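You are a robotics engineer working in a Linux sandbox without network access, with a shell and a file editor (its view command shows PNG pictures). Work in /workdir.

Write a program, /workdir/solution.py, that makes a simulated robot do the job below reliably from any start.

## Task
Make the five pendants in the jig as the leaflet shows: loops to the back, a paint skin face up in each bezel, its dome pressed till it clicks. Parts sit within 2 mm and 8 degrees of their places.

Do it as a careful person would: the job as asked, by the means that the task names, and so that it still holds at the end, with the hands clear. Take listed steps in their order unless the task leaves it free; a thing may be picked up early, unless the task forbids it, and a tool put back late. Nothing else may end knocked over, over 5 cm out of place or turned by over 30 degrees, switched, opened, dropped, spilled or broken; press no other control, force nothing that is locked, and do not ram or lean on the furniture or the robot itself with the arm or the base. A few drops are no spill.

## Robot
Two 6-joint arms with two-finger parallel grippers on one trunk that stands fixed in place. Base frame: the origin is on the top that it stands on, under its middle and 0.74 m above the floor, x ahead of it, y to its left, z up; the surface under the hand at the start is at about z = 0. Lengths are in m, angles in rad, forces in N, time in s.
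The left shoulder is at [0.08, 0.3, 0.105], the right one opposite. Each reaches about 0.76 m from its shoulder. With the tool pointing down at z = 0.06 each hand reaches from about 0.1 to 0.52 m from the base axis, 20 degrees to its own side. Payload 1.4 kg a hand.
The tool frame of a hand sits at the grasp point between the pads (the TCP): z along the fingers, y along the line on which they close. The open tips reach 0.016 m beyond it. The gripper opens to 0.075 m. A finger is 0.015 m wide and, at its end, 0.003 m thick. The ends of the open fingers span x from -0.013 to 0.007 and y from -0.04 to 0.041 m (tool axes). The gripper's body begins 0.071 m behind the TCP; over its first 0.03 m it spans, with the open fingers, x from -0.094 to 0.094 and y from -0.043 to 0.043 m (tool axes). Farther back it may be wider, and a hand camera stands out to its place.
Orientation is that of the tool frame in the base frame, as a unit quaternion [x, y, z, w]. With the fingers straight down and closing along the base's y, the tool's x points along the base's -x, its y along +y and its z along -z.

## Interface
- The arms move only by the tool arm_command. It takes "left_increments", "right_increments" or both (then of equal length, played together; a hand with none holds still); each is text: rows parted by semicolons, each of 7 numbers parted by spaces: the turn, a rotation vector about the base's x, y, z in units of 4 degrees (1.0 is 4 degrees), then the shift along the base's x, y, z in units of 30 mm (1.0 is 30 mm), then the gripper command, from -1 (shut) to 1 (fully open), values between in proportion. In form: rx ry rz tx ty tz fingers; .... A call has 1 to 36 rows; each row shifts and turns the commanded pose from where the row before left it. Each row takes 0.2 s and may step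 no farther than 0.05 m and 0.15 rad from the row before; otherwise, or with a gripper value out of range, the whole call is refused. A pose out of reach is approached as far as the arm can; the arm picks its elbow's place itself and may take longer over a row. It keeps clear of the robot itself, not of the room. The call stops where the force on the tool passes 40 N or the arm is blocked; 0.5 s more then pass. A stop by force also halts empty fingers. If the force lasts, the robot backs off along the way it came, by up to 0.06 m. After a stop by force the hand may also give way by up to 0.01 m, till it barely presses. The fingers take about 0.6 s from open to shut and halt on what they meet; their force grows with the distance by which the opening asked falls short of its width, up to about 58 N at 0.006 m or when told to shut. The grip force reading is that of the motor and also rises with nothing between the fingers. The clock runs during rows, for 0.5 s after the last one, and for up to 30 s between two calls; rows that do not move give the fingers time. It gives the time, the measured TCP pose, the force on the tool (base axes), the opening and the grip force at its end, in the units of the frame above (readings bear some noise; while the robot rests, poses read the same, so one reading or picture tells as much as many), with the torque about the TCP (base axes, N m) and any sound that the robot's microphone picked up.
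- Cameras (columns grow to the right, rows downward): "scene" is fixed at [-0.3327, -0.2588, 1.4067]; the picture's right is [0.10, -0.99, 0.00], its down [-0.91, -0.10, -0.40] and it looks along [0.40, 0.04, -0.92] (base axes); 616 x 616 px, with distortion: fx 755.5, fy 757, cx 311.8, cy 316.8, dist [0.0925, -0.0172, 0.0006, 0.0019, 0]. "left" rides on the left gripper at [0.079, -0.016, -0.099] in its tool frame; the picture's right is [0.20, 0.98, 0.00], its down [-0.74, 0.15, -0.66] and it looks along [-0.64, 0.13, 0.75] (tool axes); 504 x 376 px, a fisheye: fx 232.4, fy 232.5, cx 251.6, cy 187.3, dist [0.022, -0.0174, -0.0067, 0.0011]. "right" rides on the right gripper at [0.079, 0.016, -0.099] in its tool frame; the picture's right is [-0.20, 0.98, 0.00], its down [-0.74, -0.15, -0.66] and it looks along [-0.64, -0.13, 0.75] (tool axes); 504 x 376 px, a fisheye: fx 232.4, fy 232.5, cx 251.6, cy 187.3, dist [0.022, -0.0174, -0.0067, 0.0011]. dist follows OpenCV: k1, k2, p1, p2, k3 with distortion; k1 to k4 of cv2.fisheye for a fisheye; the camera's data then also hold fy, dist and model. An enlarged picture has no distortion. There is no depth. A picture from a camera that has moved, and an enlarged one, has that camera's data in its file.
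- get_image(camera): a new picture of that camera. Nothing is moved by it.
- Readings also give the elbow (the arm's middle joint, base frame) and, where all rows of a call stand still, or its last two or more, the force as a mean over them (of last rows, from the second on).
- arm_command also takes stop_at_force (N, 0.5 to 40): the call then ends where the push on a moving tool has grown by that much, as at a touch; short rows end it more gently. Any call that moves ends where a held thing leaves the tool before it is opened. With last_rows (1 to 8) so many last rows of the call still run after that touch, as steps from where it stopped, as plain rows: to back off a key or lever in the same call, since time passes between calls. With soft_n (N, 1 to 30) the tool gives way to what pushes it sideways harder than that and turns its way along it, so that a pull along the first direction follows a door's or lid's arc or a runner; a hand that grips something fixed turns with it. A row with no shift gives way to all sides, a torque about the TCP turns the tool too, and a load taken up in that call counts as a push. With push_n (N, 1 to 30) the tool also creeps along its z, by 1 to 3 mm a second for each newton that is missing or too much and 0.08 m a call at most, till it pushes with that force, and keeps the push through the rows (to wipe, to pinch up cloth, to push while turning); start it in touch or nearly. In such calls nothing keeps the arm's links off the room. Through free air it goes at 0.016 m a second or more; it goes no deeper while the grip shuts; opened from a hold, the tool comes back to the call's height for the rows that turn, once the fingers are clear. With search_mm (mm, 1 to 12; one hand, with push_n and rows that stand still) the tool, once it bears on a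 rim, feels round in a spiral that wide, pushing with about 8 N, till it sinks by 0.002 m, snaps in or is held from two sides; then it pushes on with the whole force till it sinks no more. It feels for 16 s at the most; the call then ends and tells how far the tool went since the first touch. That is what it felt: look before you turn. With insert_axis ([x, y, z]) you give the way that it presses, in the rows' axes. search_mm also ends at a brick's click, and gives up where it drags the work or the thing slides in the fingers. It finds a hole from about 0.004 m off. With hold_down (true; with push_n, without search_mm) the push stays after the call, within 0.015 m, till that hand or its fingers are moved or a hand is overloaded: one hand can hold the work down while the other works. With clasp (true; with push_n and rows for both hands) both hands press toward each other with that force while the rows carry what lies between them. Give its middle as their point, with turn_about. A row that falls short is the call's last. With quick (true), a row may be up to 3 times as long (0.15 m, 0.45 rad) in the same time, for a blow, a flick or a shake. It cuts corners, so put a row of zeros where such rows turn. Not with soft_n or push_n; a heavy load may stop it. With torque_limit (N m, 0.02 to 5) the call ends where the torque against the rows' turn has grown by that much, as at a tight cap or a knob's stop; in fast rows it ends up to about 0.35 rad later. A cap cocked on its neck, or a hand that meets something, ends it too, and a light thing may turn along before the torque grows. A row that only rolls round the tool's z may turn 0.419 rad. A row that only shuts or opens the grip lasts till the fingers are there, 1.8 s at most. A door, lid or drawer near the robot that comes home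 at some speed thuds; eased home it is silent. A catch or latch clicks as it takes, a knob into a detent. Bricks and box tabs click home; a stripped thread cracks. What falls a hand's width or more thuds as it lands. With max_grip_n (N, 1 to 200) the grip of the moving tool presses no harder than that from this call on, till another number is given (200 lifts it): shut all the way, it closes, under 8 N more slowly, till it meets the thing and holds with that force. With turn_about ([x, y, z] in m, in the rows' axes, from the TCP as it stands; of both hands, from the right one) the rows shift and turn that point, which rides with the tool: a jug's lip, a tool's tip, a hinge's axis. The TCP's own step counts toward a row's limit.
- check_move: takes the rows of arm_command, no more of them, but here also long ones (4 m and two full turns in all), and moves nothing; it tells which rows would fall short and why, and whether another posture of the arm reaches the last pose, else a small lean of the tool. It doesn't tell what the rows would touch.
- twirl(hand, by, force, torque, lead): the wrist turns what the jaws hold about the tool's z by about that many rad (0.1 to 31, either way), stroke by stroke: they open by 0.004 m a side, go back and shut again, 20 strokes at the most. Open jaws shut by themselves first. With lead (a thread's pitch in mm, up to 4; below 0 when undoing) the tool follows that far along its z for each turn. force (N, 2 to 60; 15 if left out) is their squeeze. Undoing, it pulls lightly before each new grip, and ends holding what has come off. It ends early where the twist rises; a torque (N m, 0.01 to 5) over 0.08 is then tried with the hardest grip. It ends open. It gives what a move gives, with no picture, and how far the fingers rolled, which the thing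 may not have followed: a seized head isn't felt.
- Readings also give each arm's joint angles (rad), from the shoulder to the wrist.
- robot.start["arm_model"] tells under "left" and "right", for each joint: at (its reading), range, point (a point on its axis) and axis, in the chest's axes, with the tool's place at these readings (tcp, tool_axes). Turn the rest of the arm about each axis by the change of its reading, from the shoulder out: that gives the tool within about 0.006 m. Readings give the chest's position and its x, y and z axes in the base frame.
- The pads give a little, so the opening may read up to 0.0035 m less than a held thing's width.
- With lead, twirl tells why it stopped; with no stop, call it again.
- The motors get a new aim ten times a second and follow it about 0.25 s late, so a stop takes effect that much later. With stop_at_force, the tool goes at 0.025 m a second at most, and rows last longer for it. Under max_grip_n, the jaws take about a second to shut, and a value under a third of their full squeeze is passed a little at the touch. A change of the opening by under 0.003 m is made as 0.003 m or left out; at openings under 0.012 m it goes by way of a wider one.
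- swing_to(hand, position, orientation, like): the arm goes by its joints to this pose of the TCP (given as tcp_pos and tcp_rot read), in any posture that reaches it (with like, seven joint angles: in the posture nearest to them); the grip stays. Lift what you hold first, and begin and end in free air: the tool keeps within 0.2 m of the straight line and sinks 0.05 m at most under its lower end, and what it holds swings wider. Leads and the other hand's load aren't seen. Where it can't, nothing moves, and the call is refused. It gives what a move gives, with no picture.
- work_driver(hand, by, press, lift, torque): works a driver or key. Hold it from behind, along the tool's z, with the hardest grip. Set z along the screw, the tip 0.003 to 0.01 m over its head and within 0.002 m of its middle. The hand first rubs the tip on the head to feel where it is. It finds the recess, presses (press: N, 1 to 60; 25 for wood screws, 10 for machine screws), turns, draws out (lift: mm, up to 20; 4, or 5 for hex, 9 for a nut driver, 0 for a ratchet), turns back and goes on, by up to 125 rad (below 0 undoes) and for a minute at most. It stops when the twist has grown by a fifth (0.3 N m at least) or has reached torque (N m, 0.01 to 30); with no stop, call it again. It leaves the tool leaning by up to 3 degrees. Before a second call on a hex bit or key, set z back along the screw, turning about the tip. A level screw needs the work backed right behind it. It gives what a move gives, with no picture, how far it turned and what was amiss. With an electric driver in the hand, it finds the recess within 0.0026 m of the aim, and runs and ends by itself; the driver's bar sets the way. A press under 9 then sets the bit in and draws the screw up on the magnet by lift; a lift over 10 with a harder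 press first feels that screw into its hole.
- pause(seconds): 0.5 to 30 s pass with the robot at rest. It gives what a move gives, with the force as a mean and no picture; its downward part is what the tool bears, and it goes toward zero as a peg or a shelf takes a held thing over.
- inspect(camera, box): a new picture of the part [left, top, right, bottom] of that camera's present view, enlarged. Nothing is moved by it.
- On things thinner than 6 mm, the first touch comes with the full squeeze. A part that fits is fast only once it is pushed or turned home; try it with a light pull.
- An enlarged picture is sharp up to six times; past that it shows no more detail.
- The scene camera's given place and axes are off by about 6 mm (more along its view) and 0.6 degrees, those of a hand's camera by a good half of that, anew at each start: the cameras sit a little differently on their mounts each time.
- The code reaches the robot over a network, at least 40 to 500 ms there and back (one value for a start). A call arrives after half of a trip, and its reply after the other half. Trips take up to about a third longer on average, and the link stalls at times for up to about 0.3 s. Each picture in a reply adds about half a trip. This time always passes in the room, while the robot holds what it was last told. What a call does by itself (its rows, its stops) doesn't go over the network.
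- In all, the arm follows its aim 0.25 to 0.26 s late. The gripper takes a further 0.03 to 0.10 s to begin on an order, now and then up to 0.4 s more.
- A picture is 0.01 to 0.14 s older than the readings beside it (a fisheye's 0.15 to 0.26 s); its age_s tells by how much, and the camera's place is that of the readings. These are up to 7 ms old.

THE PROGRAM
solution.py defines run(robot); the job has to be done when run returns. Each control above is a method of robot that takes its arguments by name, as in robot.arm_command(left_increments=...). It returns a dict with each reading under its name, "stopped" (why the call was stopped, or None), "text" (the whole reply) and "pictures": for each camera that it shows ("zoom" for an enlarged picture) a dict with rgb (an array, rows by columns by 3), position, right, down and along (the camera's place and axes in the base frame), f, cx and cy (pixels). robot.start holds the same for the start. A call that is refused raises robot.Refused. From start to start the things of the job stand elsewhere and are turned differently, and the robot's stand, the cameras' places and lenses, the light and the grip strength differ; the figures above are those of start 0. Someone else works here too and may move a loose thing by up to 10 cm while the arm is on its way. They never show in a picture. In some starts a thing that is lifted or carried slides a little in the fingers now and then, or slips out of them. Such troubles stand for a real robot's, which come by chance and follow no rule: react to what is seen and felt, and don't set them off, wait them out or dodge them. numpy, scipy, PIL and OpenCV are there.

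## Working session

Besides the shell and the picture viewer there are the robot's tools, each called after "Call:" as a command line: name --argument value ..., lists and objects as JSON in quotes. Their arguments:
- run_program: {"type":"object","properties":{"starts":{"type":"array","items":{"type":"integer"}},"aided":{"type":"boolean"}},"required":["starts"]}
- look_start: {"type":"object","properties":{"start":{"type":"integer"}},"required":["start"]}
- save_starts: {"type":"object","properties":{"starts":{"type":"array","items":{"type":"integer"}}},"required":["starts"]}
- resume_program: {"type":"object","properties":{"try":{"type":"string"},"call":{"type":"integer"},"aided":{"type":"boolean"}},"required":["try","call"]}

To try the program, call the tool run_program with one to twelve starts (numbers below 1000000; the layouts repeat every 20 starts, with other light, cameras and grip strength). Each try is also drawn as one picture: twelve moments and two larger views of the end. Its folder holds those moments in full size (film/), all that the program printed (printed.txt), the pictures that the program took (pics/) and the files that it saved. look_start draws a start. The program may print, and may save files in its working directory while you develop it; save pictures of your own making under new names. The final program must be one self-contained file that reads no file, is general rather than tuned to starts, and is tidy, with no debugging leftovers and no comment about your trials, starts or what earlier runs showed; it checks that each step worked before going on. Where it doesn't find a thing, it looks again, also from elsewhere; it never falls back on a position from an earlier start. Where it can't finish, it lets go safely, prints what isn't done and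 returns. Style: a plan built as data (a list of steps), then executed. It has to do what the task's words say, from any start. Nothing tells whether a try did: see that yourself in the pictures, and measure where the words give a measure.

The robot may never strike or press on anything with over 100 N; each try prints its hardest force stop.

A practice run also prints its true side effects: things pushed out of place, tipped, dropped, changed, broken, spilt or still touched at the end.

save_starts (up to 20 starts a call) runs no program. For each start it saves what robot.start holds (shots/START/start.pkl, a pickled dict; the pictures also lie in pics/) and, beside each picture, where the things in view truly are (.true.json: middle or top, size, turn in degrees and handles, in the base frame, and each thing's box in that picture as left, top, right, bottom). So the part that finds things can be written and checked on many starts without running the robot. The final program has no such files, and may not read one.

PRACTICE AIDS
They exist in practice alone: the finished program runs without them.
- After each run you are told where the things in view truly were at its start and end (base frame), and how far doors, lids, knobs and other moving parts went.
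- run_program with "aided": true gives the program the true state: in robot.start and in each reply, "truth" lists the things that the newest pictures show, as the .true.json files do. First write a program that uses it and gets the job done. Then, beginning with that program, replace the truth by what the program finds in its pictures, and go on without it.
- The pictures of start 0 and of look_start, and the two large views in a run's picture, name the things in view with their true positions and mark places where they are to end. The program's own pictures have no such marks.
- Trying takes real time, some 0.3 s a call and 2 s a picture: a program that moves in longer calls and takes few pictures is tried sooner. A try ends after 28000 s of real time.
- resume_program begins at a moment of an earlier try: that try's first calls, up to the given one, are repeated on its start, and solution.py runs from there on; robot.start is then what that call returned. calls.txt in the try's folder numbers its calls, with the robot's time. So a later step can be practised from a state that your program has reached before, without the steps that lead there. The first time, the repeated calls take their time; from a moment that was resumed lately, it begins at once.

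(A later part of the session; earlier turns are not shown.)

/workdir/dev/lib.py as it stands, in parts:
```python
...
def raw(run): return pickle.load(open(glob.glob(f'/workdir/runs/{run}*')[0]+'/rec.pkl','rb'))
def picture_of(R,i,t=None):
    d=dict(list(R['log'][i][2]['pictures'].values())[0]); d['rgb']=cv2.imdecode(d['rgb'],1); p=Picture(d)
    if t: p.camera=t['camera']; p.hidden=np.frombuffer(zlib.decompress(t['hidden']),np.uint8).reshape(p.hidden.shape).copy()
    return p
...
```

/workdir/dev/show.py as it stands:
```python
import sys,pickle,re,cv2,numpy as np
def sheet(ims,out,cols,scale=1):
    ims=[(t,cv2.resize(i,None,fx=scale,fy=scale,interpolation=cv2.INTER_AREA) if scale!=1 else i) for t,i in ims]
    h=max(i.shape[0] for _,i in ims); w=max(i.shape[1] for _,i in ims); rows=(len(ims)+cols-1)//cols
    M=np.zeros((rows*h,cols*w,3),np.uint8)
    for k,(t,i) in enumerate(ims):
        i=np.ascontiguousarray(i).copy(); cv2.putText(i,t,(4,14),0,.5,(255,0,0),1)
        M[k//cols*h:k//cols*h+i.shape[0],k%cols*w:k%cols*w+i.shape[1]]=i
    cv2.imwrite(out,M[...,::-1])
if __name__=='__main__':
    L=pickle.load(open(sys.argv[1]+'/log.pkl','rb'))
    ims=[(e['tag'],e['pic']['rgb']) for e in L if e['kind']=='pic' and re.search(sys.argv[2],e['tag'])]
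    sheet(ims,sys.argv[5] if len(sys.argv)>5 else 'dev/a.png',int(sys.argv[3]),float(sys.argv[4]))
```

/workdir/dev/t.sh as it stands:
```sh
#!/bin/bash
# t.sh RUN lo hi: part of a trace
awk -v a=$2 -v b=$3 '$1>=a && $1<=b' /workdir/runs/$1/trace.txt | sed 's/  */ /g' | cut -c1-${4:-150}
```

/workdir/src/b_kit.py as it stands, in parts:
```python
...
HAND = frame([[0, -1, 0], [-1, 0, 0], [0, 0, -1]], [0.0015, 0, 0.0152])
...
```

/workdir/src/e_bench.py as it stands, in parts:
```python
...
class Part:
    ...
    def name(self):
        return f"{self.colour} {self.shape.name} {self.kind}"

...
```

Call:
run_program --starts '[40,58]'

```text
start 40: the program ran to its end; ended at 3914 s after 1936 calls; force stops 0; side effects: none; picture: runs/040_start40/film.png
truly, at the start (base frame, m): round bezel middle [0.184, -0.075, 0.02], turned -101.0 degrees; round paint skin middle [0.204, -0.432, 0.016], turned -93.0 degrees; oval bezel middle [0.253, 0.122, 0.02], turned -115.0 degrees; oval paint skin middle [0.296, 0.034, 0.016], turned -114.0 degrees; round bezel middle [0.254, -0.1, 0.02], turned -105.0 degrees; round paint skin middle [0.319, 0.1, 0.016], turned -109.0 degrees; square bezel middle [0.207, -0.009, 0.02], turned -102.0 degrees; square paint skin middle [0.213, -0.501, 0.016], turned -78.0 degrees; square bezel middle [0.229, 0.056, 0.02], turned -121.0 degrees; square paint skin middle [0.273, -0.032, 0.016], turned -99.0 degrees; round glass dome middle [0.139, -0.51, 0.021], turned -91.0 degrees; oval glass dome middle [0.222, -0.571, 0.021], turned -87.0 degrees; round glass dome middle [0.157, -0.649, 0.021], turned -83.0 degrees; square glass dome middle [0.131, -0.441, 0.021], turned -79.0 degrees; square glass dome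 middle [0.148, -0.58, 0.021], turned -75.0 degrees; leaflet middle [0.506, -0.311, 0.133], turned -98.0 degrees
truly, at the end (base frame, m): round bezel middle [0.235, -0.217, 0.021], turned -91.0 degrees; round paint skin middle [0.231, -0.216, 0.019], turned -96.0 degrees; oval bezel middle [0.235, -0.281, 0.021], turned -91.0 degrees; oval paint skin middle [0.231, -0.281, 0.019], turned -91.0 degrees; round bezel middle [0.235, -0.344, 0.021], turned -90.0 degrees; round paint skin middle [0.231, -0.344, 0.019], turned 120.0 degrees; square bezel middle [0.297, -0.246, 0.021], turned -90.0 degrees; square paint skin middle [0.293, -0.247, 0.019], turned -90.0 degrees; square bezel middle [0.297, -0.314, 0.021], turned -90.0 degrees; square paint skin middle [0.292, -0.314, 0.019], turned -90.0 degrees; round glass dome middle [0.231, -0.344, 0.027], turned -90.0 degrees; oval glass dome middle [0.23, -0.281, 0.027], turned -92.0 degrees; round glass dome middle [0.231, -0.216, 0.027], turned -83.0 degrees; square glass dome middle [0.293, -0.314, 0.027], turned -90.0 degrees; square glass dome middle [0.293, -0.246, 0.027], turned -90.0 degrees; leaflet middle [0.512, -0.31, 0.133], turned -100.0 degrees
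FLIPPED gold square bezel
no way copper oval bezel
To seat the pink round skin: the right hand cannot make out the jig.
FLIPPED blue round skin
FLIPPED clear square dome
FLIPPED clear oval dome
To press the clear oval dome: the clear oval dome did not click.
To press the clear oval dome: the clear oval dome did not click.
Not done: press the clear oval dome.
Not done: check the copper oval bezel.

start 58: the program ran to its end; ended at 4038 s after 2178 calls; force stops 1, the hardest at 40 N; side effects: none; picture: runs/040_start58/film.png
truly, at the start (base frame, m): round bezel middle [0.208, 0.183, 0.02], turned -99.0 degrees; round paint skin middle [0.309, -0.263, 0.016], turned -123.0 degrees; oval bezel middle [0.268, 0.383, 0.02], turned -113.0 degrees; oval paint skin middle [0.315, 0.296, 0.016], turned -112.0 degrees; round bezel middle [0.279, 0.161, 0.02], turned -103.0 degrees; round paint skin middle [0.335, 0.363, 0.016], turned -107.0 degrees; square bezel middle [0.228, 0.25, 0.02], turned -100.0 degrees; square paint skin middle [0.282, -0.328, 0.016], turned -108.0 degrees; square bezel middle [0.248, 0.315, 0.02], turned -119.0 degrees; square paint skin middle [0.295, 0.229, 0.016], turned -97.0 degrees; round glass dome middle [0.214, -0.299, 0.021], turned -121.0 degrees; oval glass dome middle [0.255, -0.392, 0.021], turned -117.0 degrees; round glass dome middle [0.16, -0.429, 0.021], turned -113.0 degrees; square glass dome middle [0.241, -0.235, 0.021], turned -109.0 degrees; square glass dome middle [0.187, -0.364, 0.021], turned -105.0 degrees; bezel board middle [0.27, 0.273, 0.008], turned -107.0 degrees
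truly, at the end (base frame, m): round bezel middle [0.235, 0.034, 0.021], turned -89.0 degrees; round paint skin middle [0.23, 0.034, 0.019], turned -121.0 degrees; oval bezel middle [0.235, -0.03, 0.021], turned -91.0 degrees; oval paint skin middle [0.23, -0.03, 0.019], turned 90.0 degrees; round bezel middle [0.235, -0.094, 0.021], turned -92.0 degrees; round paint skin middle [0.231, -0.094, 0.019], turned -168.0 degrees; square bezel middle [0.297, 0.004, 0.021], turned -90.0 degrees; square paint skin middle [0.293, 0.003, 0.019], turned -89.0 degrees; square bezel middle [0.297, -0.064, 0.021], turned -91.0 degrees; square paint skin middle [0.292, -0.064, 0.019], turned 179.0 degrees; round glass dome middle [0.231, 0.034, 0.027], turned -139.0 degrees; oval glass dome middle [0.23, -0.03, 0.027], turned -90.0 degrees; round glass dome middle [0.231, -0.094, 0.027], turned -137.0 degrees; square glass dome middle [0.294, 0.003, 0.027], turned 0.0 degrees; square glass dome middle [0.293, -0.064, 0.027], turned 0.0 degrees; bezel board middle [0.27, 0.275, 0.008], turned -107.0 degrees
no way silver round bezel
FLIPPED gold round bezel
FLIPPED silver square bezel
FLIPPED purple square skin
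To seat the purple square skin: the right hand does not settle where it should.
FLIPPED green oval skin
To seat the green oval skin: the left hand does not settle where it should.
To seat the green oval skin: the left hand does not settle where it should.
Not done: seat the clear square dome.
Not done: press the clear square dome.
Not done: check the silver square bezel.
```

```bash
cd /workdir/dev; ./t.sh 040_start40 0 2000 130 | grep -E "== (turn_over|topple|tuck|press)|PRINT|choose.*\^" | cut -c1-110 | awk '{printf "%s\n",$0}' | head -70
```

```text
101 == turn_over gold square bezel
119 PRINT FLIPPED gold square bezel
126 == topple [ 86. -588.]
128 == topple [ 86. -538.]
130 == topple [ 86. -638.]
135 choose gold square bezel^ right turn 180 lean 0 spare 7.0 tips 6.0 cost 0.0 spin 0 POST
138 choose gold square bezel^ right turn 180 lean 0 spare 7.0 tips 6.0 cost 0.0 spin 0 POST
163 choose gold square bezel^ right turn 0 lean 30 spare 7.0 tips 6.0 cost 0.0 spin 0 POST
178 == turn_over gold square bezel
253 PRINT no way copper oval bezel
332 == turn_over pink round skin
335 PRINT To seat the pink round skin: the right hand cannot make out the jig.
513 == turn_over blue round skin
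532 PRINT FLIPPED blue round skin
536 choose blue round skin^ right turn 0 lean 0 spare 7.0 tips 0.6 cost 0.0 spin 0 POST
568 choose blue round skin^ right turn 45 lean 30 spare 7.0 tips 0.6 cost 0.0 spin 0 POST
586 == turn_over blue round skin
651 == turn_over clear square dome
671 PRINT FLIPPED clear square dome
753 == turn_over clear oval dome
772 PRINT FLIPPED clear oval dome
804 PRINT To press the clear oval dome: the clear oval dome did not click.
806 choose clear oval dome^ right turn 0 lean 0 spare 7.0 tips 7.0 cost 0.0 spin 0 POST
830 choose clear oval dome^ right turn 90 lean 30 spare 7.0 tips 7.0 cost 0.0 spin 0 POST
846 == turn_over clear oval dome
901 PRINT To press the clear oval dome: the clear oval dome did not click.
905 choose clear oval dome^ right turn 0 lean 0 spare 7.0 tips 7.0 cost 0.0 spin 0 POST
932 choose clear oval dome^ right turn 90 lean 30 spare 7.0 tips 7.0 cost 0.0 spin 0 POST
944 == turn_over clear oval dome
992 == tuck clear oval dome 
1021 PRINT To press the clear oval dome: the clear oval dome did not click.
1029 choose clear oval dome^ right turn 0 lean 0 spare 7.0 tips 7.0 cost 0.0 spin 0 POST
1056 choose clear oval dome^ right turn 90 lean 30 spare 7.0 tips 7.0 cost 0.0 spin 0 POST
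1076 == turn_over clear oval dome
1192 == tuck clear oval dome 
1214 PRINT To press the clear oval dome: the clear oval dome did not click.
1218 choose clear oval dome^ right turn 0 lean 0 spare 7.0 tips 7.0 cost 0.0 spin 0 POST
1247 choose clear oval dome^ right turn 90 lean 30 spare 7.0 tips 7.0 cost 0.0 spin 0 POST
1258 == turn_over clear oval dome
1302 == tuck clear oval dome 
1339 PRINT To press the clear oval dome: the clear oval dome did not click.
1343 choose clear oval dome^ right turn 0 lean 0 spare 7.0 tips 7.0 cost 0.0 spin 0 POST
1370 choose clear oval dome^ right turn 90 lean 30 spare 7.0 tips 7.0 cost 0.0 spin 0 POST
1386 == turn_over clear oval dome
1434 == tuck clear oval dome 
1453 PRINT To press the clear oval dome: the clear oval dome did not click.
1461 choose clear oval dome^ right turn 0 lean 0 spare 7.0 tips 7.0 cost 0.0 spin 0 POST
1494 choose clear oval dome^ right turn 90 lean 30 spare 7.0 tips 7.0 cost 0.0 spin 0 POST
1506 == turn_over clear oval dome
1552 == tuck clear oval dome 
1585 PRINT To press the clear oval dome: the clear oval dome did not click.
1589 choose clear oval dome^ right turn 0 lean 0 spare 7.0 tips 7.0 cost 0.0 spin 0 POST
1618 choose clear oval dome^ right turn 90 lean 30 spare 7.0 tips 7.0 cost 0.0 spin 0 POST
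1630 == turn_over clear oval dome
1678 == tuck clear oval dome 
1697 PRINT To press the clear oval dome: the clear oval dome did not click.
1701 choose clear oval dome^ right turn 0 lean 0 spare 7.0 tips 7.0 cost 0.0 spin 0 POST
1725 choose clear oval dome^ right turn 90 lean 30 spare 7.0 tips 7.0 cost 0.0 spin 0 POST
1737 == turn_over clear oval dome
1783 == tuck clear oval dome 
1814 PRINT To press the clear oval dome: the clear oval dome did not click.
1822 choose clear oval dome^ right turn 0 lean 0 spare 7.0 tips 7.0 cost 0.0 spin 0 POST
1849 choose clear oval dome^ right turn 90 lean 30 spare 7.0 tips 7.0 cost 0.0 spin 0 POST
1865 == turn_over clear oval dome
1868 PRINT To seat the clear oval dome: the right hand cannot make out the jig.
1869 == turn_over clear oval dome
1935 PRINT Not done: press the clear oval dome.
1935 PRINT Not done: check the copper oval bezel.
```

```bash
cd /workdir/dev; ./t.sh 040_start58 0 2200 130 | grep -E "== (turn_over|tuck|press)|PRINT|choose.*\^" | cut -c1-110 | head -70
```

```text
17 PRINT no way silver round bezel
53 == turn_over gold round bezel
73 PRINT FLIPPED gold round bezel
78 choose gold round bezel^ left turn 15 lean 0 spare 7.0 tips 6.0 cost 0.0 spin 0 POST
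98 choose gold round bezel^ right turn 0 lean 0 spare 7.0 tips 6.0 cost 0.0 spin 0 POST
124 choose gold round bezel^ right turn 0 lean 30 spare 7.0 tips 6.0 cost 0.0 spin 0 POST
134 == turn_over gold round bezel
197 == turn_over silver square bezel
215 PRINT FLIPPED silver square bezel
219 choose silver square bezel^ right turn 0 lean 0 spare 7.0 tips 6.0 cost 0.0 spin 0 POST
249 choose silver square bezel^ right turn 0 lean 30 spare 7.0 tips 6.0 cost 0.0 spin 0 POST
259 == turn_over silver square bezel
418 == turn_over purple square skin
436 PRINT FLIPPED purple square skin
440 choose purple square skin^ right turn 0 lean 0 spare 7.0 tips 0.6 cost 0.0 spin 0 POST
456 PRINT To seat the purple square skin: the right hand does not settle where it should.
457 choose purple square skin^ left turn 270 lean 0 spare 7.0 tips 0.6 cost 0.0 spin 90 POST
481 choose purple square skin^ left turn 0 lean 30 spare 7.0 tips 0.6 cost 0.0 spin 0 POST
494 == turn_over purple square skin
588 == turn_over green oval skin
606 PRINT FLIPPED green oval skin
608 choose green oval skin^ left turn 0 lean 0 spare 7.0 tips 0.6 cost 0.0 spin 0 POST
621 PRINT To seat the green oval skin: the left hand does not settle where it should.
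622 choose green oval skin^ left turn 270 lean 0 spare 7.0 tips 1.2 cost 0.1 spin 180 POST
625 choose green oval skin^ left turn 270 lean 0 spare 7.0 tips 1.7 cost 10.8 spin 180 POST
627 choose green oval skin^ left turn 270 lean 0 spare 7.0 tips 1.7 cost 13.6 spin 180 POST
629 choose green oval skin^ left turn 270 lean 0 spare 7.0 tips 1.7 cost 15.4 spin 180 POST
643 PRINT To seat the green oval skin: the left hand does not settle where it should.
644 choose green oval skin^ left turn 270 lean -6 spare 7.0 tips 1.7 cost 16.1 spin 180 POST
646 choose green oval skin^ left turn 270 lean 8 spare 7.0 tips 1.7 cost 15.9 spin 180 POST
648 choose green oval skin^ left turn 270 lean 8 spare 7.0 tips 1.7 cost 17.3 spin 180 POST
650 choose green oval skin^ left turn 270 lean 8 spare 7.0 tips 1.7 cost 17.5 spin 180 POST
666 PRINT To seat the green oval skin: the left hand does not settle where it should.
696 choose green oval skin^ left turn 270 lean -6 spare 7.0 tips 1.7 cost 19.9 spin 180 POST
699 choose green oval skin^ left turn 285 lean 0 spare 7.0 tips 1.7 cost 22.8 spin 0 POST
701 choose green oval skin^ left turn 285 lean 0 spare 7.0 tips 1.7 cost 20.5 spin 0 POST
703 choose green oval skin^ left turn 285 lean 0 spare 7.0 tips 1.7 cost 20.7 spin 0 POST
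720 PRINT To seat the green oval skin: the left arm was halted: stopped in row 13 (left hand): the force on th
721 choose green oval skin^ left turn 0 lean -6 spare 7.0 tips 1.7 cost 19.3 spin 0 POST
724 choose green oval skin^ left turn 0 lean 8 spare 7.0 tips 1.7 cost 15.4 spin 0 POST
726 choose green oval skin^ left turn 30 lean 0 spare 7.0 tips 1.7 cost 19.8 spin 0 POST
730 choose green oval skin^ left turn 240 lean 0 spare 7.0 tips 1.7 cost 17.2 spin 180 POST
759 choose green oval skin^ left turn 270 lean 30 spare 7.0 tips 0.6 cost 0.0 spin 0 POST
770 == turn_over green oval skin
829 == turn_over clear square dome
847 PRINT FLIPPED clear square dome
872 == tuck clear square dome 
884 == tuck clear square dome 
901 PRINT To seat the clear square dome: the clear square dome did not come to rest in its seat.
906 == tuck clear square dome 
920 == tuck clear square dome 
1234 PRINT To seat the clear square dome: the clear square dome is not where it was.
1718 PRINT GIVE UP clear square dome
1718 PRINT To seat the clear square dome: the clear square dome is nowhere to be seen.
1736 == turn_over clear round dome
1754 PRINT FLIPPED clear round dome
1779 == tuck clear round dome 
1795 == tuck clear round dome 
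1822 PRINT To press the clear round dome: the clear round dome did not click.
1823 choose clear round dome^ left turn 0 lean 0 spare 7.0 tips 7.0 cost 0.0 spin 0 POST
1847 choose clear round dome^ left turn 60 lean 30 spare 7.0 tips 7.0 cost 0.0 spin 0 POST
1860 == turn_over clear round dome
1989 == turn_over clear round dome
2007 PRINT FLIPPED clear round dome
2047 PRINT To press the clear round dome: the clear round dome did not click.
2051 choose clear round dome^ right turn 0 lean 0 spare 7.0 tips 7.0 cost 0.0 spin 0 POST
2075 choose clear round dome^ right turn 330 lean 30 spare 7.0 tips 7.0 cost 0.0 spin 0 POST
2087 == turn_over clear round dome
2144 PRINT To seat the clear square dome: the clear square dome is not where it was.
2148 PRINT GIVE UP clear square dome
```

```bash
cd /workdir/dev; ./t.sh 040_start40 740 905 150 | grep -E "play|==|PRINT|noticed" | cut -c1-120; ./t.sh 040_start40 846 870 | grep -E "lower|within"; python3 - <<'EOF'
from lib import *
R=raw('040_start40'); print([i for i in range(753,870) if R['log'][i][0]=='inspect'])
EOF
```

```text
742 == pick clear oval dome 
751 play {'max_grip_n': 15} w 29.2 F [0.4, 0.0, 0.8] z 17.6 
753 == turn_over clear oval dome
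760 play {'max_grip_n': 4} w 29.6 F [0.0, 1.1, 0.6] z 21.7 
765 == set_aside clear oval dome 
770 play {'max_grip_n': 15} w 42.0 F [-0.9, 1.0, 0.4] z 23.5 
772 PRINT FLIPPED clear oval dome
772 == look_over [ 81. -531.]
774 noticed clear oval dome [ 77. -528. 0.] -172 notice_parts
775 == approach clear oval dome
778 == pick clear oval dome 
783 play {'max_grip_n': 15} w 29.6 F [0.3, 0.7, 2.2] z 8.1 
785 == put clear oval dome
794 play {'max_grip_n': 15} w 41.6 F [-0.2, 0.4, 0.5] z 26.4 
795 == is_seated right clear oval dome 
798 play {'max_grip_n': 15} w 0.0 F [0.2, 1.6, -0.6] z 45.9 
803 play {'stop_at_force': 28} w 0.0 F [-1.0, 0.3, 0.3] z 32.8 stopped in row 10 (right hand): the force on the tool cha
804 PRINT To press the clear oval dome: the clear oval dome did not click.
806 == approach clear oval dome
810 == pick clear oval dome 
815 play {'max_grip_n': 15} w 29.6 F [0.9, 0.2, 1.2] z 27.1 
817 == put clear oval dome
828 play {'max_grip_n': 15} w 41.6 F [-0.5, 0.6, 0.5] z 22.6 
830 == approach clear oval dome
835 == pick clear oval dome 
844 play {'max_grip_n': 15} w 41.2 F [0.8, 1.1, 1.0] z 22.5 
846 == turn_over clear oval dome
852 play {'max_grip_n': 4} w 41.2 F [-0.5, 0.1, -0.1] z 22.6 
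857 == set_aside clear oval dome 
862 play {'max_grip_n': 15} w 53.6 F [1.2, -0.4, 0.7] z 15.5 
864 == look_over [ 290. -433.]
866 noticed clear oval dome [ 296. -442. 0.] -36 notice_parts
867 == approach clear oval dome
870 == pick clear oval dome 
877 play {'max_grip_n': 15} w 29.6 F [0.8, 0.7, 2.3] z 4.3 
879 == put clear oval dome
890 play {'max_grip_n': 15} w 41.6 F [0.7, -0.3, 0.2] z 28.5 
891 == is_seated right clear oval dome 
894 play {'max_grip_n': 15} w 0.0 F [1.3, -0.1, -0.1] z 48.7 
900 play {'stop_at_force': 36} w 0.0 F [-0.3, 0.3, 1.5] z 32.9 stopped in row 13 (right hand): the force on the tool cha
901 PRINT To press the clear oval dome: the clear oval dome did not click.
905 == approach clear oval dome
848 lower r [ 357.6 -199.4 42. ] [ 0.5 -0.8 0.3 | -0.64 -3.53 -3.16] lag [-1 3 -3 26 -7 6]
850 lower r [ 363.2 -209.2 22. ] [ -0.2 -0.0 -0.5 | -0.13 -1.60 0.83] lag [-1 5 -4 24 -7 1]
851 within [ -0.1 -0.2 -0.2 | 2.16 0.38 0.89] True
860 lower r [ 285.2 -430. 26. ] [ -0.0 0.7 -0.2 | -3.88 0.30 -0.18] lag [ -9 4 -3 25 -1 -10]
861 lower r [ 285.2 -430. 17. ] [ -0.2 -0.1 0.1 | 0.66 -0.39 -0.11] lag [-8 3 -3 24 -1 -8]
869 lower r [ 296.2 -441.7 46. ] [ 1.7 -0.1 -0.2 | 1.74 0.69 2.18] lag [ 8 6 7 10 26 5]
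[753, 757, 759, 766, 772, 774, 778, 780, 782, 785, 788, 789, 791, 793, 796, 800, 802, 808, 809, 812, 814, 817, 820, 821, 823, 824, 826, 827, 833, 834, 837, 839, 841, 843, 846, 849, 851, 858, 864, 866]
```

```bash
cd /workdir/dev; OMP_NUM_THREADS=1 python3 w.py 040_start40:753,759,766,772,846,851,858,864,944,957,1076,1089 4 0.75 2>&1 | tail -3; cat w.py
```

```text
    d=dict(list(R['log'][i][2]['pictures'].values())[0]); d['rgb']=cv2.imdecode(d['rgb'],1); p=Picture(d)
           ~~~~~~~~~~~~~~~~~~~~~~~~~~~~~~~~~~~~~~~~~^^^
IndexError: list index out of range
"""w.py RUN:i,j .. cols scale: chosen fits; green = agreeing points, red = not"""
from lib import *
ims=[]; args=[a for a in sys.argv[1:] if ':' in a]; rest=[a for a in sys.argv[1:] if ':' not in a]
for a in args:
    run,idx=a.split(':'); R=raw(run); TR=fits(run)
    for i in map(int,idx.split(',')):
        T=[t for t in TR if t['i']==i and t['name'][2]=='-']; p=picture_of(R,i); im=cv2.resize(p.rgb.astype(np.uint8),None,fx=2,fy=2,interpolation=cv2.INTER_CUBIC); best={}
        for t in T:
            if t['name'] not in best or t.get('chosen'): best[t['name']]=t
        allp=[]
        for t in best.values():
            p=picture_of(R,i,t); pts,px,n,s=seen_edges(p,part_model(t['name'][3:].strip('^'),SH[t['name'][:2]],t['name'][-1]=='^'),t['pose'])
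            if not len(px): continue
            fin=max(.5,.08*MM/p.pixel_size(t['pose'][:3,3])); o,st=edge_steps(p,px,n,s,2.5*fin+2); ok=((abs(o)<2.5*fin)&(st>np.maximum(.4*st[:,:1],p.faint))).any(1); allp.append(px)
            for u,k in zip(px,ok): cv2.circle(im,tuple(((u+.5)*2).astype(int).tolist()),1,(0,255,0) if k else (255,0,0),-1)
        if allp:
            a=np.vstack(allp)*2; c=(a.min(0)+a.max(0))/2; h=int(np.ptp(a,axis=0).max()*.65); im=cv2.getRectSubPix(im,(2*h,2*h),tuple(c.tolist()))
        ims.append((f'{run[-7:]} {i}',cv2.resize(im,(600,600),interpolation=cv2.INTER_AREA if im.shape[0]>600 else cv2.INTER_CUBIC)))
sheet(ims,'/workdir/dev/a.png',int(rest[0]),float(rest[1]))
```

```bash
cd /workdir/dev; cat > turns.py <<'EOF'
"""turns.py RUN.. : for each turn_over: the picture before the drag and the one before letting go"""
from lib import *
ims=[]
for run in sys.argv[1:]:
    run,_,sel=run.partition(':'); R=raw(run)
    for l in open(f'/workdir/runs/{run}/trace.txt'):
        if '== turn_over' in l and sel in l: name=' '.join(l.split()[3:6]); i0=int(l.split()[0])
        if '== set_aside' in l and sel in l:
            i=int(l.split()[0]); before=max(k for k in range(i0,i) if R['log'][k][0]=='inspect')
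            a=picture_of(R,before).rgb.astype(np.uint8); b=picture_of(R,i+1).rgb.astype(np.uint8)
            ims+=[(f'{i+1} {name[6:]}',b)]
sheet(ims[:18],'/workdir/dev/a.png',6,.6)
EOF
OMP_NUM_THREADS=1 python3 turns.py 040_start40:dome 040_start58:dome
```

```text
(no output)
```

View /workdir/dev/a.png

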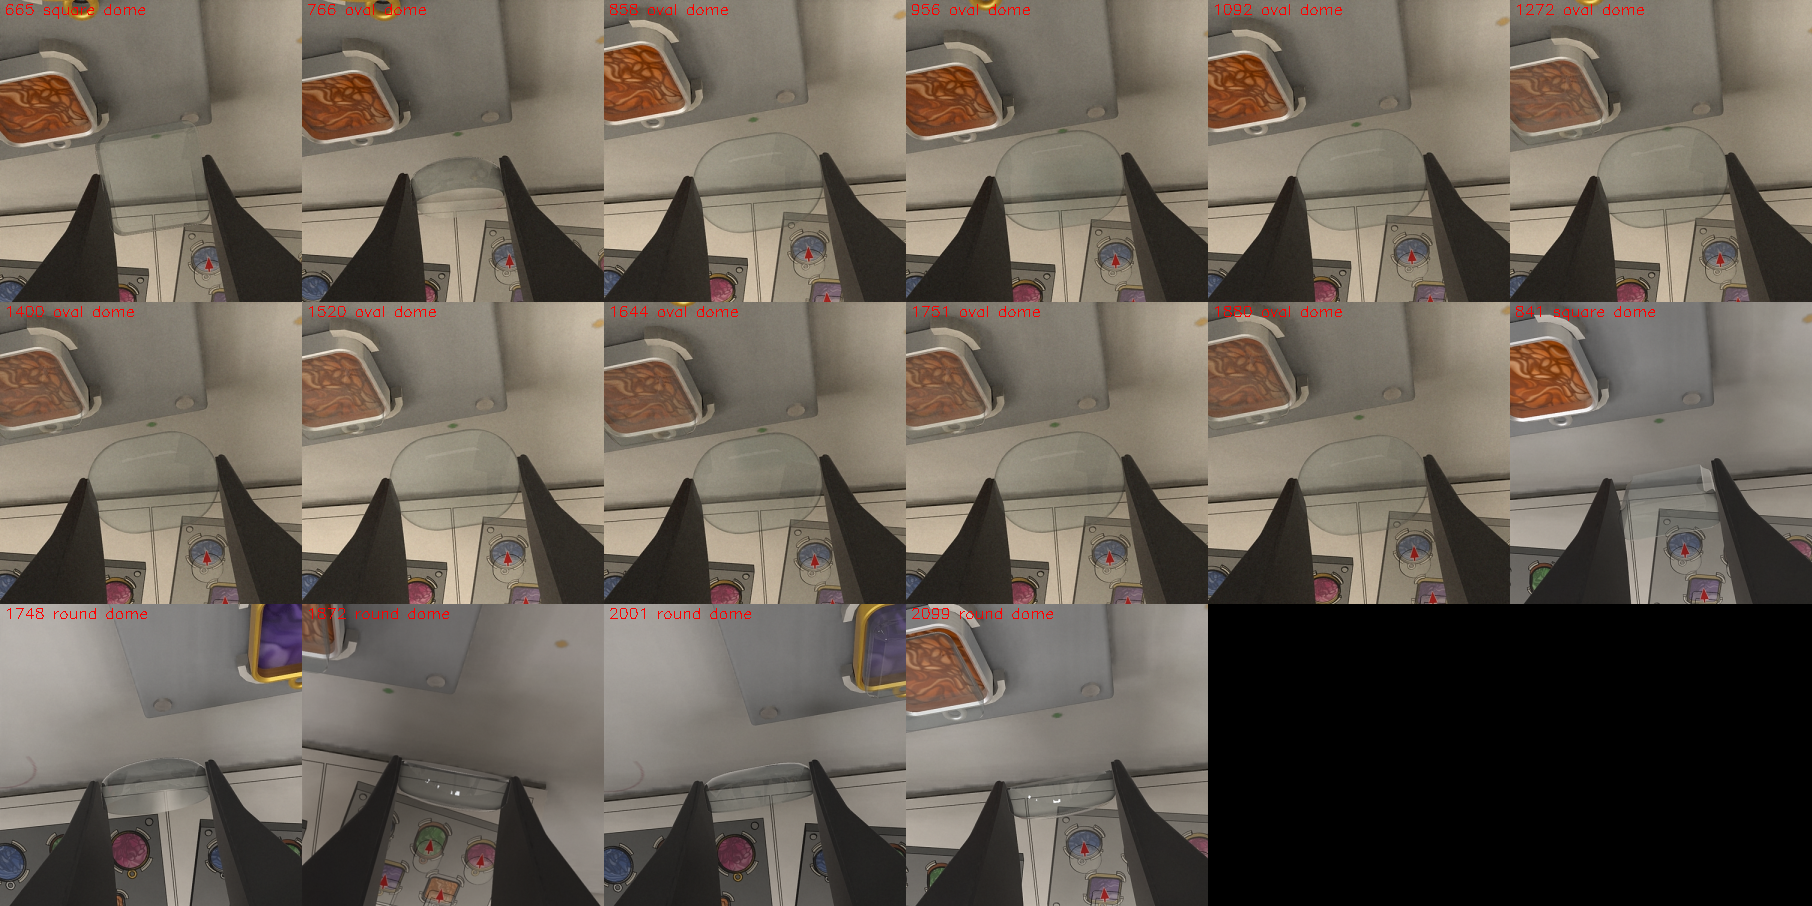

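```bash
cd /workdir/dev; OMP_NUM_THREADS=1 python3 - <<'EOF'
from lib import *
for run,L in (('040_start40',[(657,665),(760,766),(852,858),(950,956)]),('040_start58',[(835,841),(1742,1748),(1866,1872)])):
    R=raw(run)
    for lo,hi in L:
        out=[]; base=None
        for i in range(lo-3,hi):
            n,k,r=R['log'][i]
            if n!='arm_command': continue
            s='left' if 'left_increments' in k else 'right'
            T=np.eye(4); T[:3,:3]=Rotation.from_quat(r[s+'_tcp_rot']).as_matrix(); T[:3,3]=r[s+'_tcp_pos']; T=T@HAND
            if 'max_grip_n' in k: base=T; out=[]
            if base is not None: out.append('%s w%.1f g%.0f F%s'%(((T-base)[:3,3]*1000).round(1)[[0,2]],r[s+'_width']*1000,r[s+'_grasp_force'],np.round(r[s+'_contact_force'])[[0,2]]))
        print(run[-2:],lo,*out[:5],sep=' | ')
EOF
OMP_NUM_THREADS=1 python3 v.py 040_start40 843,846,851,858,657,665 3 1 raw
```

```text
40 | 657 | [0. 0.] w32.8 g7 F[ 0. -0.] | [-16.6  -6.1] w32.8 g7 F[1. 0.] | [-18.4   5.6] w32.8 g7 F[ 3. -0.] | [-31.9   8.2] w32.8 g7 F[1. 3.] | [-33.9   7.3] w32.8 g8 F[2. 6.]
40 | 760 | [0. 0.] w29.6 g8 F[0. 1.] | [-16.1  -0.2] w29.6 g8 F[ 2. -0.] | [-18.2   5.6] w29.6 g8 F[ 4. -0.] | [-36.8   7.2] w30.0 g5 F[2. 1.] | [-51.2   0.7] w30.0 g5 F[1. 2.]
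40 | 852 | [0. 0.] w41.2 g7 F[-0. -0.] | [-16.3  -4.4] w41.2 g7 F[ 2. -0.] | [-20.4   4.8] w41.2 g7 F[2. 0.] | [-33.1   5.9] w41.2 g7 F[1. 4.] | [-37.6   5.7] w41.2 g7 F[2. 4.]
40 | 950 | [0. 0.] w41.2 g7 F[-1. -0.] | [-13.9   0. ] w41.2 g7 F[ 1. -1.] | [-19.7   6.6] w41.2 g7 F[2. 0.] | [-34.1   9.1] w41.2 g7 F[2. 3.] | [-35.1   8.2] w41.2 g7 F[0. 4.]
58 | 835 | [0. 0.] w33.1 g6 F[-1. -0.] | [-11.5  -5.5] w33.1 g7 F[1. 1.] | [-20.3  -2.4] w33.1 g6 F[ 4. -1.] | [-38.1   7.1] w33.1 g7 F[3. 0.] | [-45.1   6. ] w33.1 g7 F[3. 0.]
58 | 1742 | [0. 0.] w35.5 g7 F[-0.  0.] | [-13.1  -2.3] w35.5 g6 F[ 1. -0.] | [-18.    6.9] w35.5 g6 F[ 4. -1.] | [-36.1  10.4] w35.5 g4 F[2. 1.] | [-45.3   4.5] w35.5 g4 F[1. 2.]
58 | 1866 | [0. 0.] w35.5 g7 F[-0.  0.] | [-13.5  -3.8] w35.5 g6 F[ 0. -0.] | [-18.2   3.5] w35.5 g6 F[3. 1.] | [-35.3   7.4] w35.5 g4 F[2. 0.] | [-42.7   5.5] w35.5 g4 F[2. 1.]Traceback (most recent call last):
  File "/workdir/dev/v.py", line 7, in <module>
    d=dict(list(R['log'][i][2]['pictures'].values())[0]); d['rgb']=cv2.imdecode(d['rgb'],1); p=Picture(d); im=d['rgb'].copy(); best={}
           ~~~~~~~~~~~~~~~~~~~~~~~~~~~~~~~~~~~~~~~~~^^^
IndexError: list index out of range
```

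View /workdir/dev/a.png

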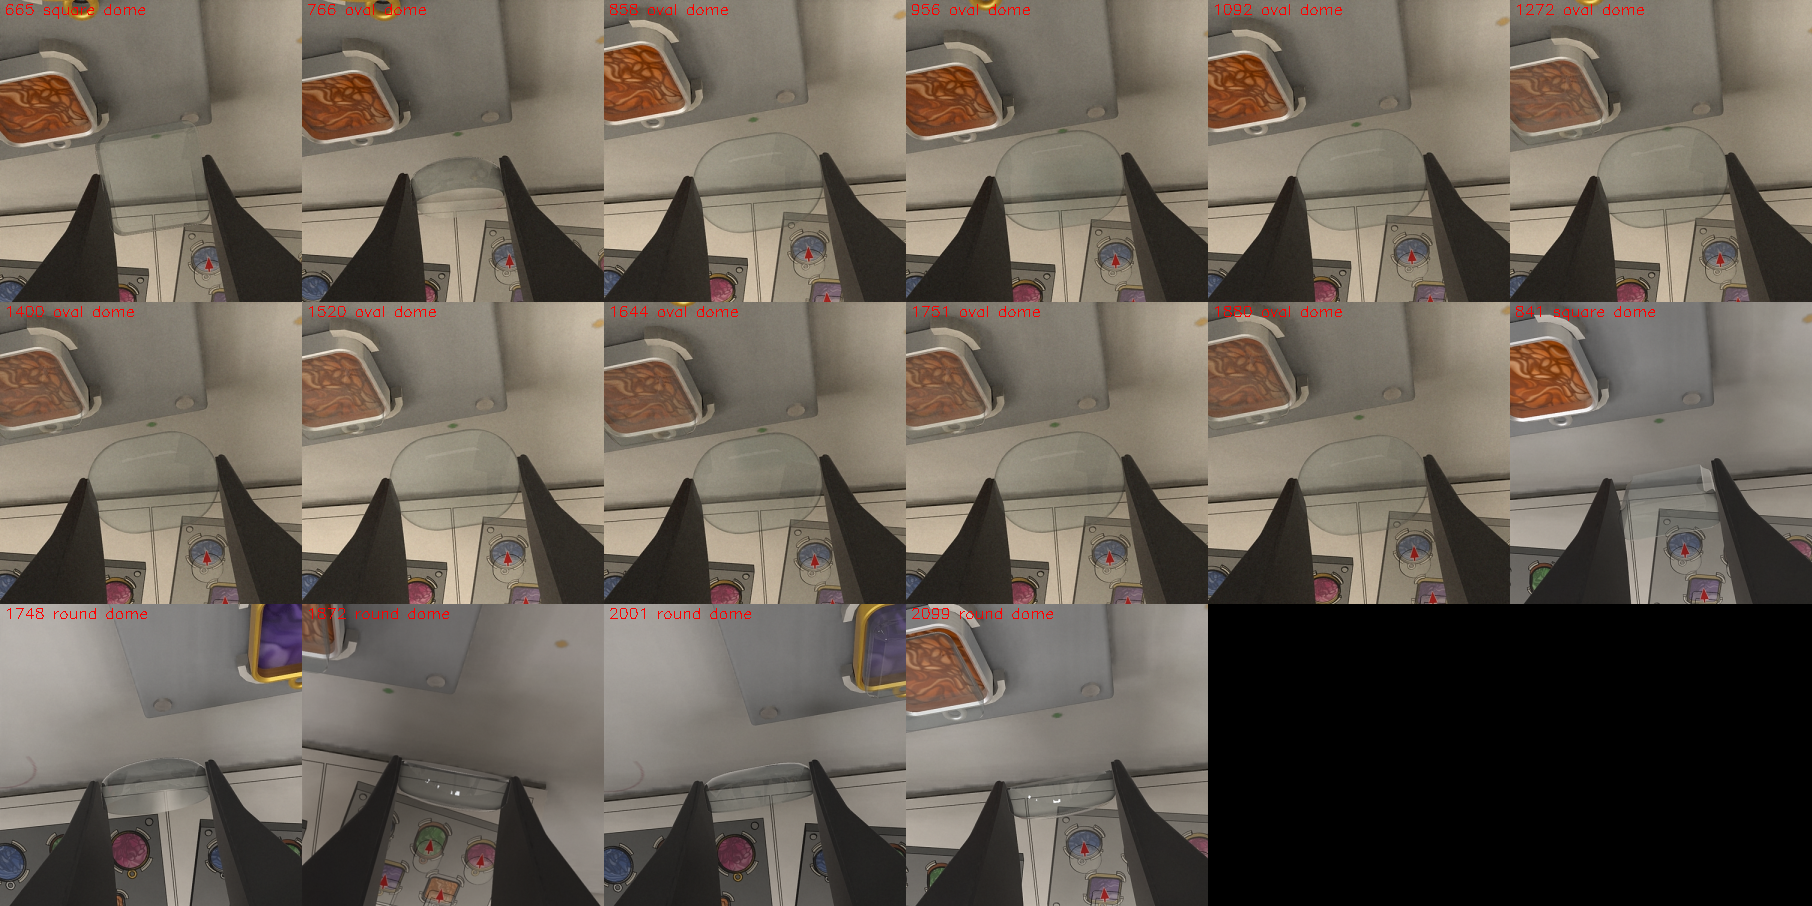

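```bash
cd /workdir/dev; ./t.sh 040_start58 606 646 150 | cut -c1-125; ./t.sh 040_start58 700 722 150 | cut -c1-125 | tail -22
```

```text
606 PRINT FLIPPED green oval skin
606 == look_over [227. 102.]
608 noticed green oval skin^ [219. 106. 0.] -55 notice_parts
608 choose green oval skin^ left turn 0 lean 0 spare 7.0 tips 0.6 cost 0.0 spin 0 POST
608 == approach green oval skin
610 lower l [219.3 106.2 46. ] [ 0.2 -0.0 -0.2 | 0.30 0.37 0.58] lag [ 1 5 18 -15 5 -1]
611 locate ov-skin^ True 0.95/108 x1 [ 0.9 -0.1 2.1 | -0.05 2.87 -1.65] sight tilt 1 z -1.7
611 == pick green oval skin 
612 lower l [221.6 107.8 5.7] [ -0.1 0.1 0.1 | -0.13 -0.73 2.40] lag [ 0 6 22 -22 5 -3]
613 locate ov-skin^ True 0.93/109 x1 [ -0.1 -0.2 1.1 | -0.56 -1.29 0.43] sight tilt 1 z -1.2
613 within [ 0.0 0.4 -0.9 | 0.46 0.55 1.98] True
614 lower l [220.3 107.5 -0.5] [ -0.1 -0.2 0.2 | -0.01 -0.28 8.27] lag [ 0 15 31 -31 7 -4]
615 locate ov-skin^ True 0.92/109 x1 [ -0.1 -0.2 0.1 | 0.14 -0.67 -0.22] sight tilt 1 z -1.5
615 within [ -0.0 0.0 0.1 | -0.11 0.37 8.49] False
616 lower l [219.8 107. -0.7] [ -0.1 0.3 -0.0 | -1.46 -0.97 8.09] lag [ -1 22 35 -35 7 -5]
617 locate ov-skin^ True 0.90/109 x1 [ 0.0 -0.1 0.3 | -0.09 0.09 0.00] sight tilt 1 z -1.5
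617 within [ -0.2 0.5 -0.3 | -1.35 -1.04 8.09] False
618 lower l [219.8 107.1 -0.7] [ -0.8 0.9 -0.2 | -2.88 -0.73 7.66] lag [ 2 25 38 -38 12 0]
619 locate ov-skin^ True 0.90/109 x1 [ -0.0 -0.1 -0.1 | -0.15 0.41 -0.39] sight tilt 1 z -1.8
619 within [ -0.7 1.0 -0.1 | -2.72 -1.14 8.05] False
620 lower l [220.1 107.5 -1.1] [ -0.4 1.0 -0.1 | -2.71 0.09 8.07] lag [ 4 28 39 -39 13 3]
621 locate ov-skin^ True 0.90/108 x1 [ -0.0 -0.1 0.0 | 0.35 -0.69 0.04] sight tilt 1 z -1.8
621 within [ -0.4 1.1 -0.1 | -3.05 0.78 8.04] False
621 PRINT To seat the green oval skin: the left hand does not settle where it should.
622 choose green oval skin^ left turn 270 lean 0 spare 7.0 tips 1.2 cost 0.1 spin 180 POST
622 == approach green oval skin
624 lower l [219.7 106.8 46. ] [ -0.4 0.1 0.2 | 0.15 0.24 -0.64] lag [ 3 7 19 -18 11 0]
625 locate ov-skin^ True 0.97/112 x1 [ -0.4 -0.6 0.9 | 0.99 -0.28 -1.83] sight tilt 1 z -3.6
625 choose green oval skin^ left turn 270 lean 0 spare 7.0 tips 1.7 cost 10.8 spin 180 POST
625 == approach green oval skin
626 lower l [220.1 105.8 46. ] [ 0.1 0.0 0.2 | -0.01 0.05 -1.32] lag [ 3 8 16 -14 11 -2]
627 locate ov-skin^ True 0.99/112 x1 [ -0.4 -1.3 -0.2 | 0.78 0.30 -1.17] sight tilt 3 z -4.8
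627 choose green oval skin^ left turn 270 lean 0 spare 7.0 tips 1.7 cost 13.6 spin 180 POST
627 == approach green oval skin
628 lower l [220.9 105.4 46. ] [ -0.1 0.0 -0.1 | -0.07 -0.02 0.22] lag [ 3 7 17 -15 10 -2]
629 locate ov-skin^ True 0.98/112 x1 [ -0.1 -0.2 -0.2 | 0.31 -0.11 -0.76] sight tilt 3 z -5.5
629 choose green oval skin^ left turn 270 lean 0 spare 7.0 tips 1.7 cost 15.4 spin 180 POST
629 == approach green oval skin
630 lower l [221. 105.1 46. ] [ 0.0 0.0 -0.1 | -0.49 0.87 -0.23] lag [ 3 6 19 -15 10 -1]
631 locate ov-skin^ True 0.99/112 x1 [ 0.1 -0.2 0.1 | 0.13 0.40 -0.20] sight tilt 3 z -5.7
631 == pick green oval skin 
632 lower l [221.4 105.3 2.1] [ 0.1 -0.3 0.3 | 0.29 -0.39 3.30] lag [ 5 10 21 -21 13 -2]
633 locate ov-skin^ True 0.93/113 x1 [ 0.2 0.5 0.2 | 0.01 -0.76 -0.11] sight tilt 3 z -5.8
633 within [ 0.6 -0.5 0.1 | -0.49 -0.45 3.40] False
634 lower l [220.8 104.7 2. ] [ 0.2 0.0 0.2 | 0.45 -0.50 3.27] lag [ 4 16 22 -26 13 -4]
635 locate ov-skin^ True 0.92/113 x1 [ 0.1 0.1 0.1 | -0.63 -0.06 0.45] sight tilt 3 z -5.4
635 within [ 0.4 -0.1 0.1 | 0.38 0.11 2.82] True
636 lower l [220.4 105.2 -3.7] [ 0.5 0.4 -0.1 | -0.02 1.64 8.02] lag [ 2 25 31 -33 10 -5]
637 locate ov-skin^ True 0.97/113 x1 [ 0.1 0.6 -0.2 | -0.59 -0.34 0.53] sight tilt 2 z -4.9
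637 within [ 1.1 0.3 0.1 | -0.38 2.13 7.52] False
638 lower l [219.7 105.5 -3.2] [ -0.7 -0.0 -0.1 | 0.88 -2.30 7.69] lag [ 0 29 35 -36 9 -6]
639 locate ov-skin^ True 0.96/113 x1 [ -0.0 0.2 0.0 | -0.02 -0.18 0.09] sight tilt 2 z -4.8
639 within [ -0.5 0.0 -0.1 | 0.71 -2.31 7.59] False
640 lower l [219.6 105.4 -3.1] [ -0.9 -0.2 0.1 | 0.90 -4.97 7.57] lag [ 0 34 38 -38 10 -7]
641 locate ov-skin^ True 0.97/113 x1 [ -0.0 0.1 0.1 | -0.31 0.01 -0.09] sight tilt 2 z -4.9
641 within [ -0.8 -0.2 0.0 | 0.91 -4.68 7.64] False
642 lower l [219.4 105.6 -3.2] [ -1.3 0.2 -0.2 | -0.30 -4.57 7.23] lag [ -2 37 39 -39 8 -6]
643 locate ov-skin^ True 0.97/113 x1 [ -0.1 0.1 0.0 | 0.26 -0.22 -0.31] sight tilt 1 z -5.2
643 within [ -1.2 0.3 -0.2 | -0.51 -4.84 7.53] False
643 PRINT To seat the green oval skin: the left hand does not settle where it should.
644 choose green oval skin^ left turn 270 lean -6 spare 7.0 tips 1.7 cost 16.1 spin 180 POST
644 == approach green oval skin
645 lower l [219.4 105.3 46. ] [ -1.7 -0.3 0.1 | -0.66 -4.95 -11.52] lag [ 1 22 27 -28 10 -4]
646 locate ov-skin^ True 0.97/113 x1 [ -0.0 -1.0 -0.3 | 1.42 1.44 -0.03] sight tilt 2 z -5.2
646 choose green oval skin^ left turn 270 lean 8 spare 7.0 tips 1.7 cost 15.9 spin 180 POST
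646 == approach green oval skin
709 within [ 0.1 -0.3 0.1 | -0.04 -0.58 3.62] False
710 lower l [220.4 106.1 0.3] [ 0.1 0.1 -0.2 | 0.71 0.64 3.50] lag [ 1 20 23 -30 10 -5]
711 locate ov-skin^ True 0.98/114 x1 [ -0.0 0.1 -0.1 | -0.09 -0.11 0.28] sight tilt 1 z -6.8
711 within [ 0.2 0.1 -0.1 | 0.62 0.75 3.22] False
712 lower l [220.3 106.1 0.6] [ 0.3 -0.1 0.0 | 0.71 -0.82 3.15] lag [ 0 27 23 -35 11 -6]
713 locate ov-skin^ True 0.96/114 x1 [ 0.1 0.5 0.0 | -0.27 -0.19 0.45] sight tilt 1 z -6.4
713 within [ 0.8 -0.3 0.0 | 0.58 -0.55 2.70] True
714 lower l [220. 106.1 -4.7] [ -0.3 0.1 -0.2 | -0.27 -0.40 7.74] lag [ 0 32 32 -37 10 -5]
715 locate ov-skin^ True 0.97/114 x1 [ -0.1 0.2 0.0 | -0.09 -0.48 -0.13] sight tilt 1 z -6.5
715 within [ -0.1 0.2 -0.2 | -0.71 -0.23 7.87] False
716 lower l [219.6 105.9 -4.8] [ -0.8 0.1 0.0 | -0.61 -5.18 7.66] lag [ -1 36 36 -39 11 -5]
717 locate ov-skin^ True 0.95/114 x1 [ -0.1 0.1 0.0 | -0.29 0.32 0.02] sight tilt 1 z -6.5
717 within [ -0.7 0.1 -0.0 | -0.22 -5.00 7.64] False
718 lower l [219.6 106.3 -4.8] [ -1.0 0.6 0.0 | -1.12 -5.37 7.39] lag [ -3 38 38 -39 8 -7]
719 locate ov-skin^ True 0.96/114 x1 [ -0.0 0.0 -0.2 | -0.15 -0.01 -0.18] sight tilt 1 z -6.7
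719 within [ -1.0 0.6 0.2 | -1.07 -5.23 7.56] False
720 play {} w 55.8 F [-0.7, -0.1, 2.9] z 4.8 stopped in row 13 (left hand): the force on the tool passed its limit stops so f
720 PRINT To seat the green oval skin: the left arm was halted: stopped in row 13 (left hand): the force on the tool passed i
721 play {} w 56.2 F [-0.4, -1.2, -0.5] z 55.9 stops so far: 1, the hardest at 40 N
721 choose green oval skin^ left turn 0 lean -6 spare 7.0 tips 1.7 cost 19.3 spin 0 POST
721 == approach green oval skin
722 play {} w 44.1 F [0.9, -0.3, -0.1] z 61.2 stops so far: 1, the hardest at 40 N
```

```bash
cd /workdir/dev; ./t.sh 040_start58 436 500 150 | grep -E "locate|play|==" | cut -c1-125 | head -30; OMP_NUM_THREADS=1 python3 w.py 040_start58:611,615,633,445,449,470 3 0.9
```

```text
436 == look_over [174. 102.]
440 == approach purple square skin
443 locate sq-skin^ True 1.00/97 x2 [ 0.7 0.4 0.1 | -11.16 18.47 2.42] sight tilt 1 z 2.4
444 == pick purple square skin 
446 locate sq-skin^ True 0.99/115 x1 [ -0.1 -0.0 -0.1 | -0.87 -0.34 -0.28] sight tilt 1 z 2.1
448 locate sq-skin^ True 0.97/115 x1 [ 0.9 0.3 0.1 | 0.30 1.06 -1.18] sight tilt 2 z 1.0
450 locate sq-skin^ True 0.97/115 x1 [ 0.3 0.0 0.1 | -0.20 0.15 -0.17] sight tilt 2 z 0.8
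452 locate sq-skin^ True 0.97/115 x1 [ 0.0 0.0 -0.1 | -0.05 -0.22 -0.22] sight tilt 2 z 0.6
454 locate sq-skin^ True 0.96/115 x1 [ -0.1 0.1 0.1 | 0.11 -0.00 -0.10] sight tilt 2 z 0.5
456 locate sq-skin^ True 0.96/115 x1 [ 0.0 -0.1 -0.1 | 0.21 0.07 0.28] sight tilt 2 z 0.8
457 == approach purple square skin
462 locate sq-skin^ True 0.85/108 x1 [ -1.2 -0.9 0.1 | 4.71 -3.83 -2.29] sight tilt 1 z -1.7
462 == pick purple square skin 
464 locate sq-skin^ True 0.96/115 x1 [ -0.1 -0.3 -0.0 | 0.91 -1.61 -0.61] sight tilt 1 z -2.3
466 locate sq-skin^ True 0.96/115 x1 [ 0.1 -0.2 -0.1 | 0.16 -0.34 -0.08] sight tilt 1 z -2.4
467 play {'max_grip_n': 15} w 32.4 F [-0.5, -1.3, 2.5] z -0.9 
469 locate sq-skin^ True 1.00/81 x1 [ 0.6 0.1 -0.5 | 0.28 0.10 0.27] pick tilt 1 z 19.4
469 == put purple square skin
480 play {'max_grip_n': 15} w 44.1 F [-0.8, 0.1, 0.6] z 16.9 
481 == approach purple square skin
485 locate sq-skin^ True 1.00/100 x1 [ -0.7 -0.4 0.2 | -1.32 0.74 2.11] sight tilt 1 z 17.1
485 == pick purple square skin 
487 locate sq-skin^ True 1.00/100 x1 [ -0.1 -0.2 -0.0 | -0.75 1.03 -0.29] sight tilt 1 z 16.8
489 locate sq-skin^ True 1.00/100 x1 [ -0.0 -0.2 -0.0 | 0.03 0.27 -0.18] sight tilt 1 z 16.6
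491 locate sq-skin^ True 1.00/100 x1 [ -0.0 -0.1 -0.0 | 0.22 -0.08 0.15] sight tilt 1 z 16.8
492 play {'max_grip_n': 15} w 32.4 F [-0.4, -1.1, 1.0] z 17.3 
494 locate sq-skin^ True 0.97/66 x1 [ -0.5 -0.4 0.1 | -0.01 -0.10 0.50] pick tilt 1 z 42.0
494 == turn_over purple square skin
500 play {'max_grip_n': 4} w 32.8 F [-0.3, -1.2, 0.8] z 20.1 Traceback (most recent call last):
  File "/workdir/dev/w.py", line 7, in <module>
    T=[t for t in TR if t['i']==i and t['name'][2]=='-']; p=picture_of(R,i); im=cv2.resize(p.rgb.astype(np.uint8),None,fx=2,fy=2,interpolation=cv2.INTER_CUBIC); best={}
                                                            ~~~~~~~~~~^^^^^
  File "/workdir/dev/lib.py", line 23, in picture_of
    d=dict(list(R['log'][i][2]['pictures'].values())[0]); d['rgb']=cv2.imdecode(d['rgb'],1); p=Picture(d)
           ~~~~~~~~~~~~~~~~~~~~~~~~~~~~~~~~~~~~~~~~~^^^
IndexError: list index out of range
```

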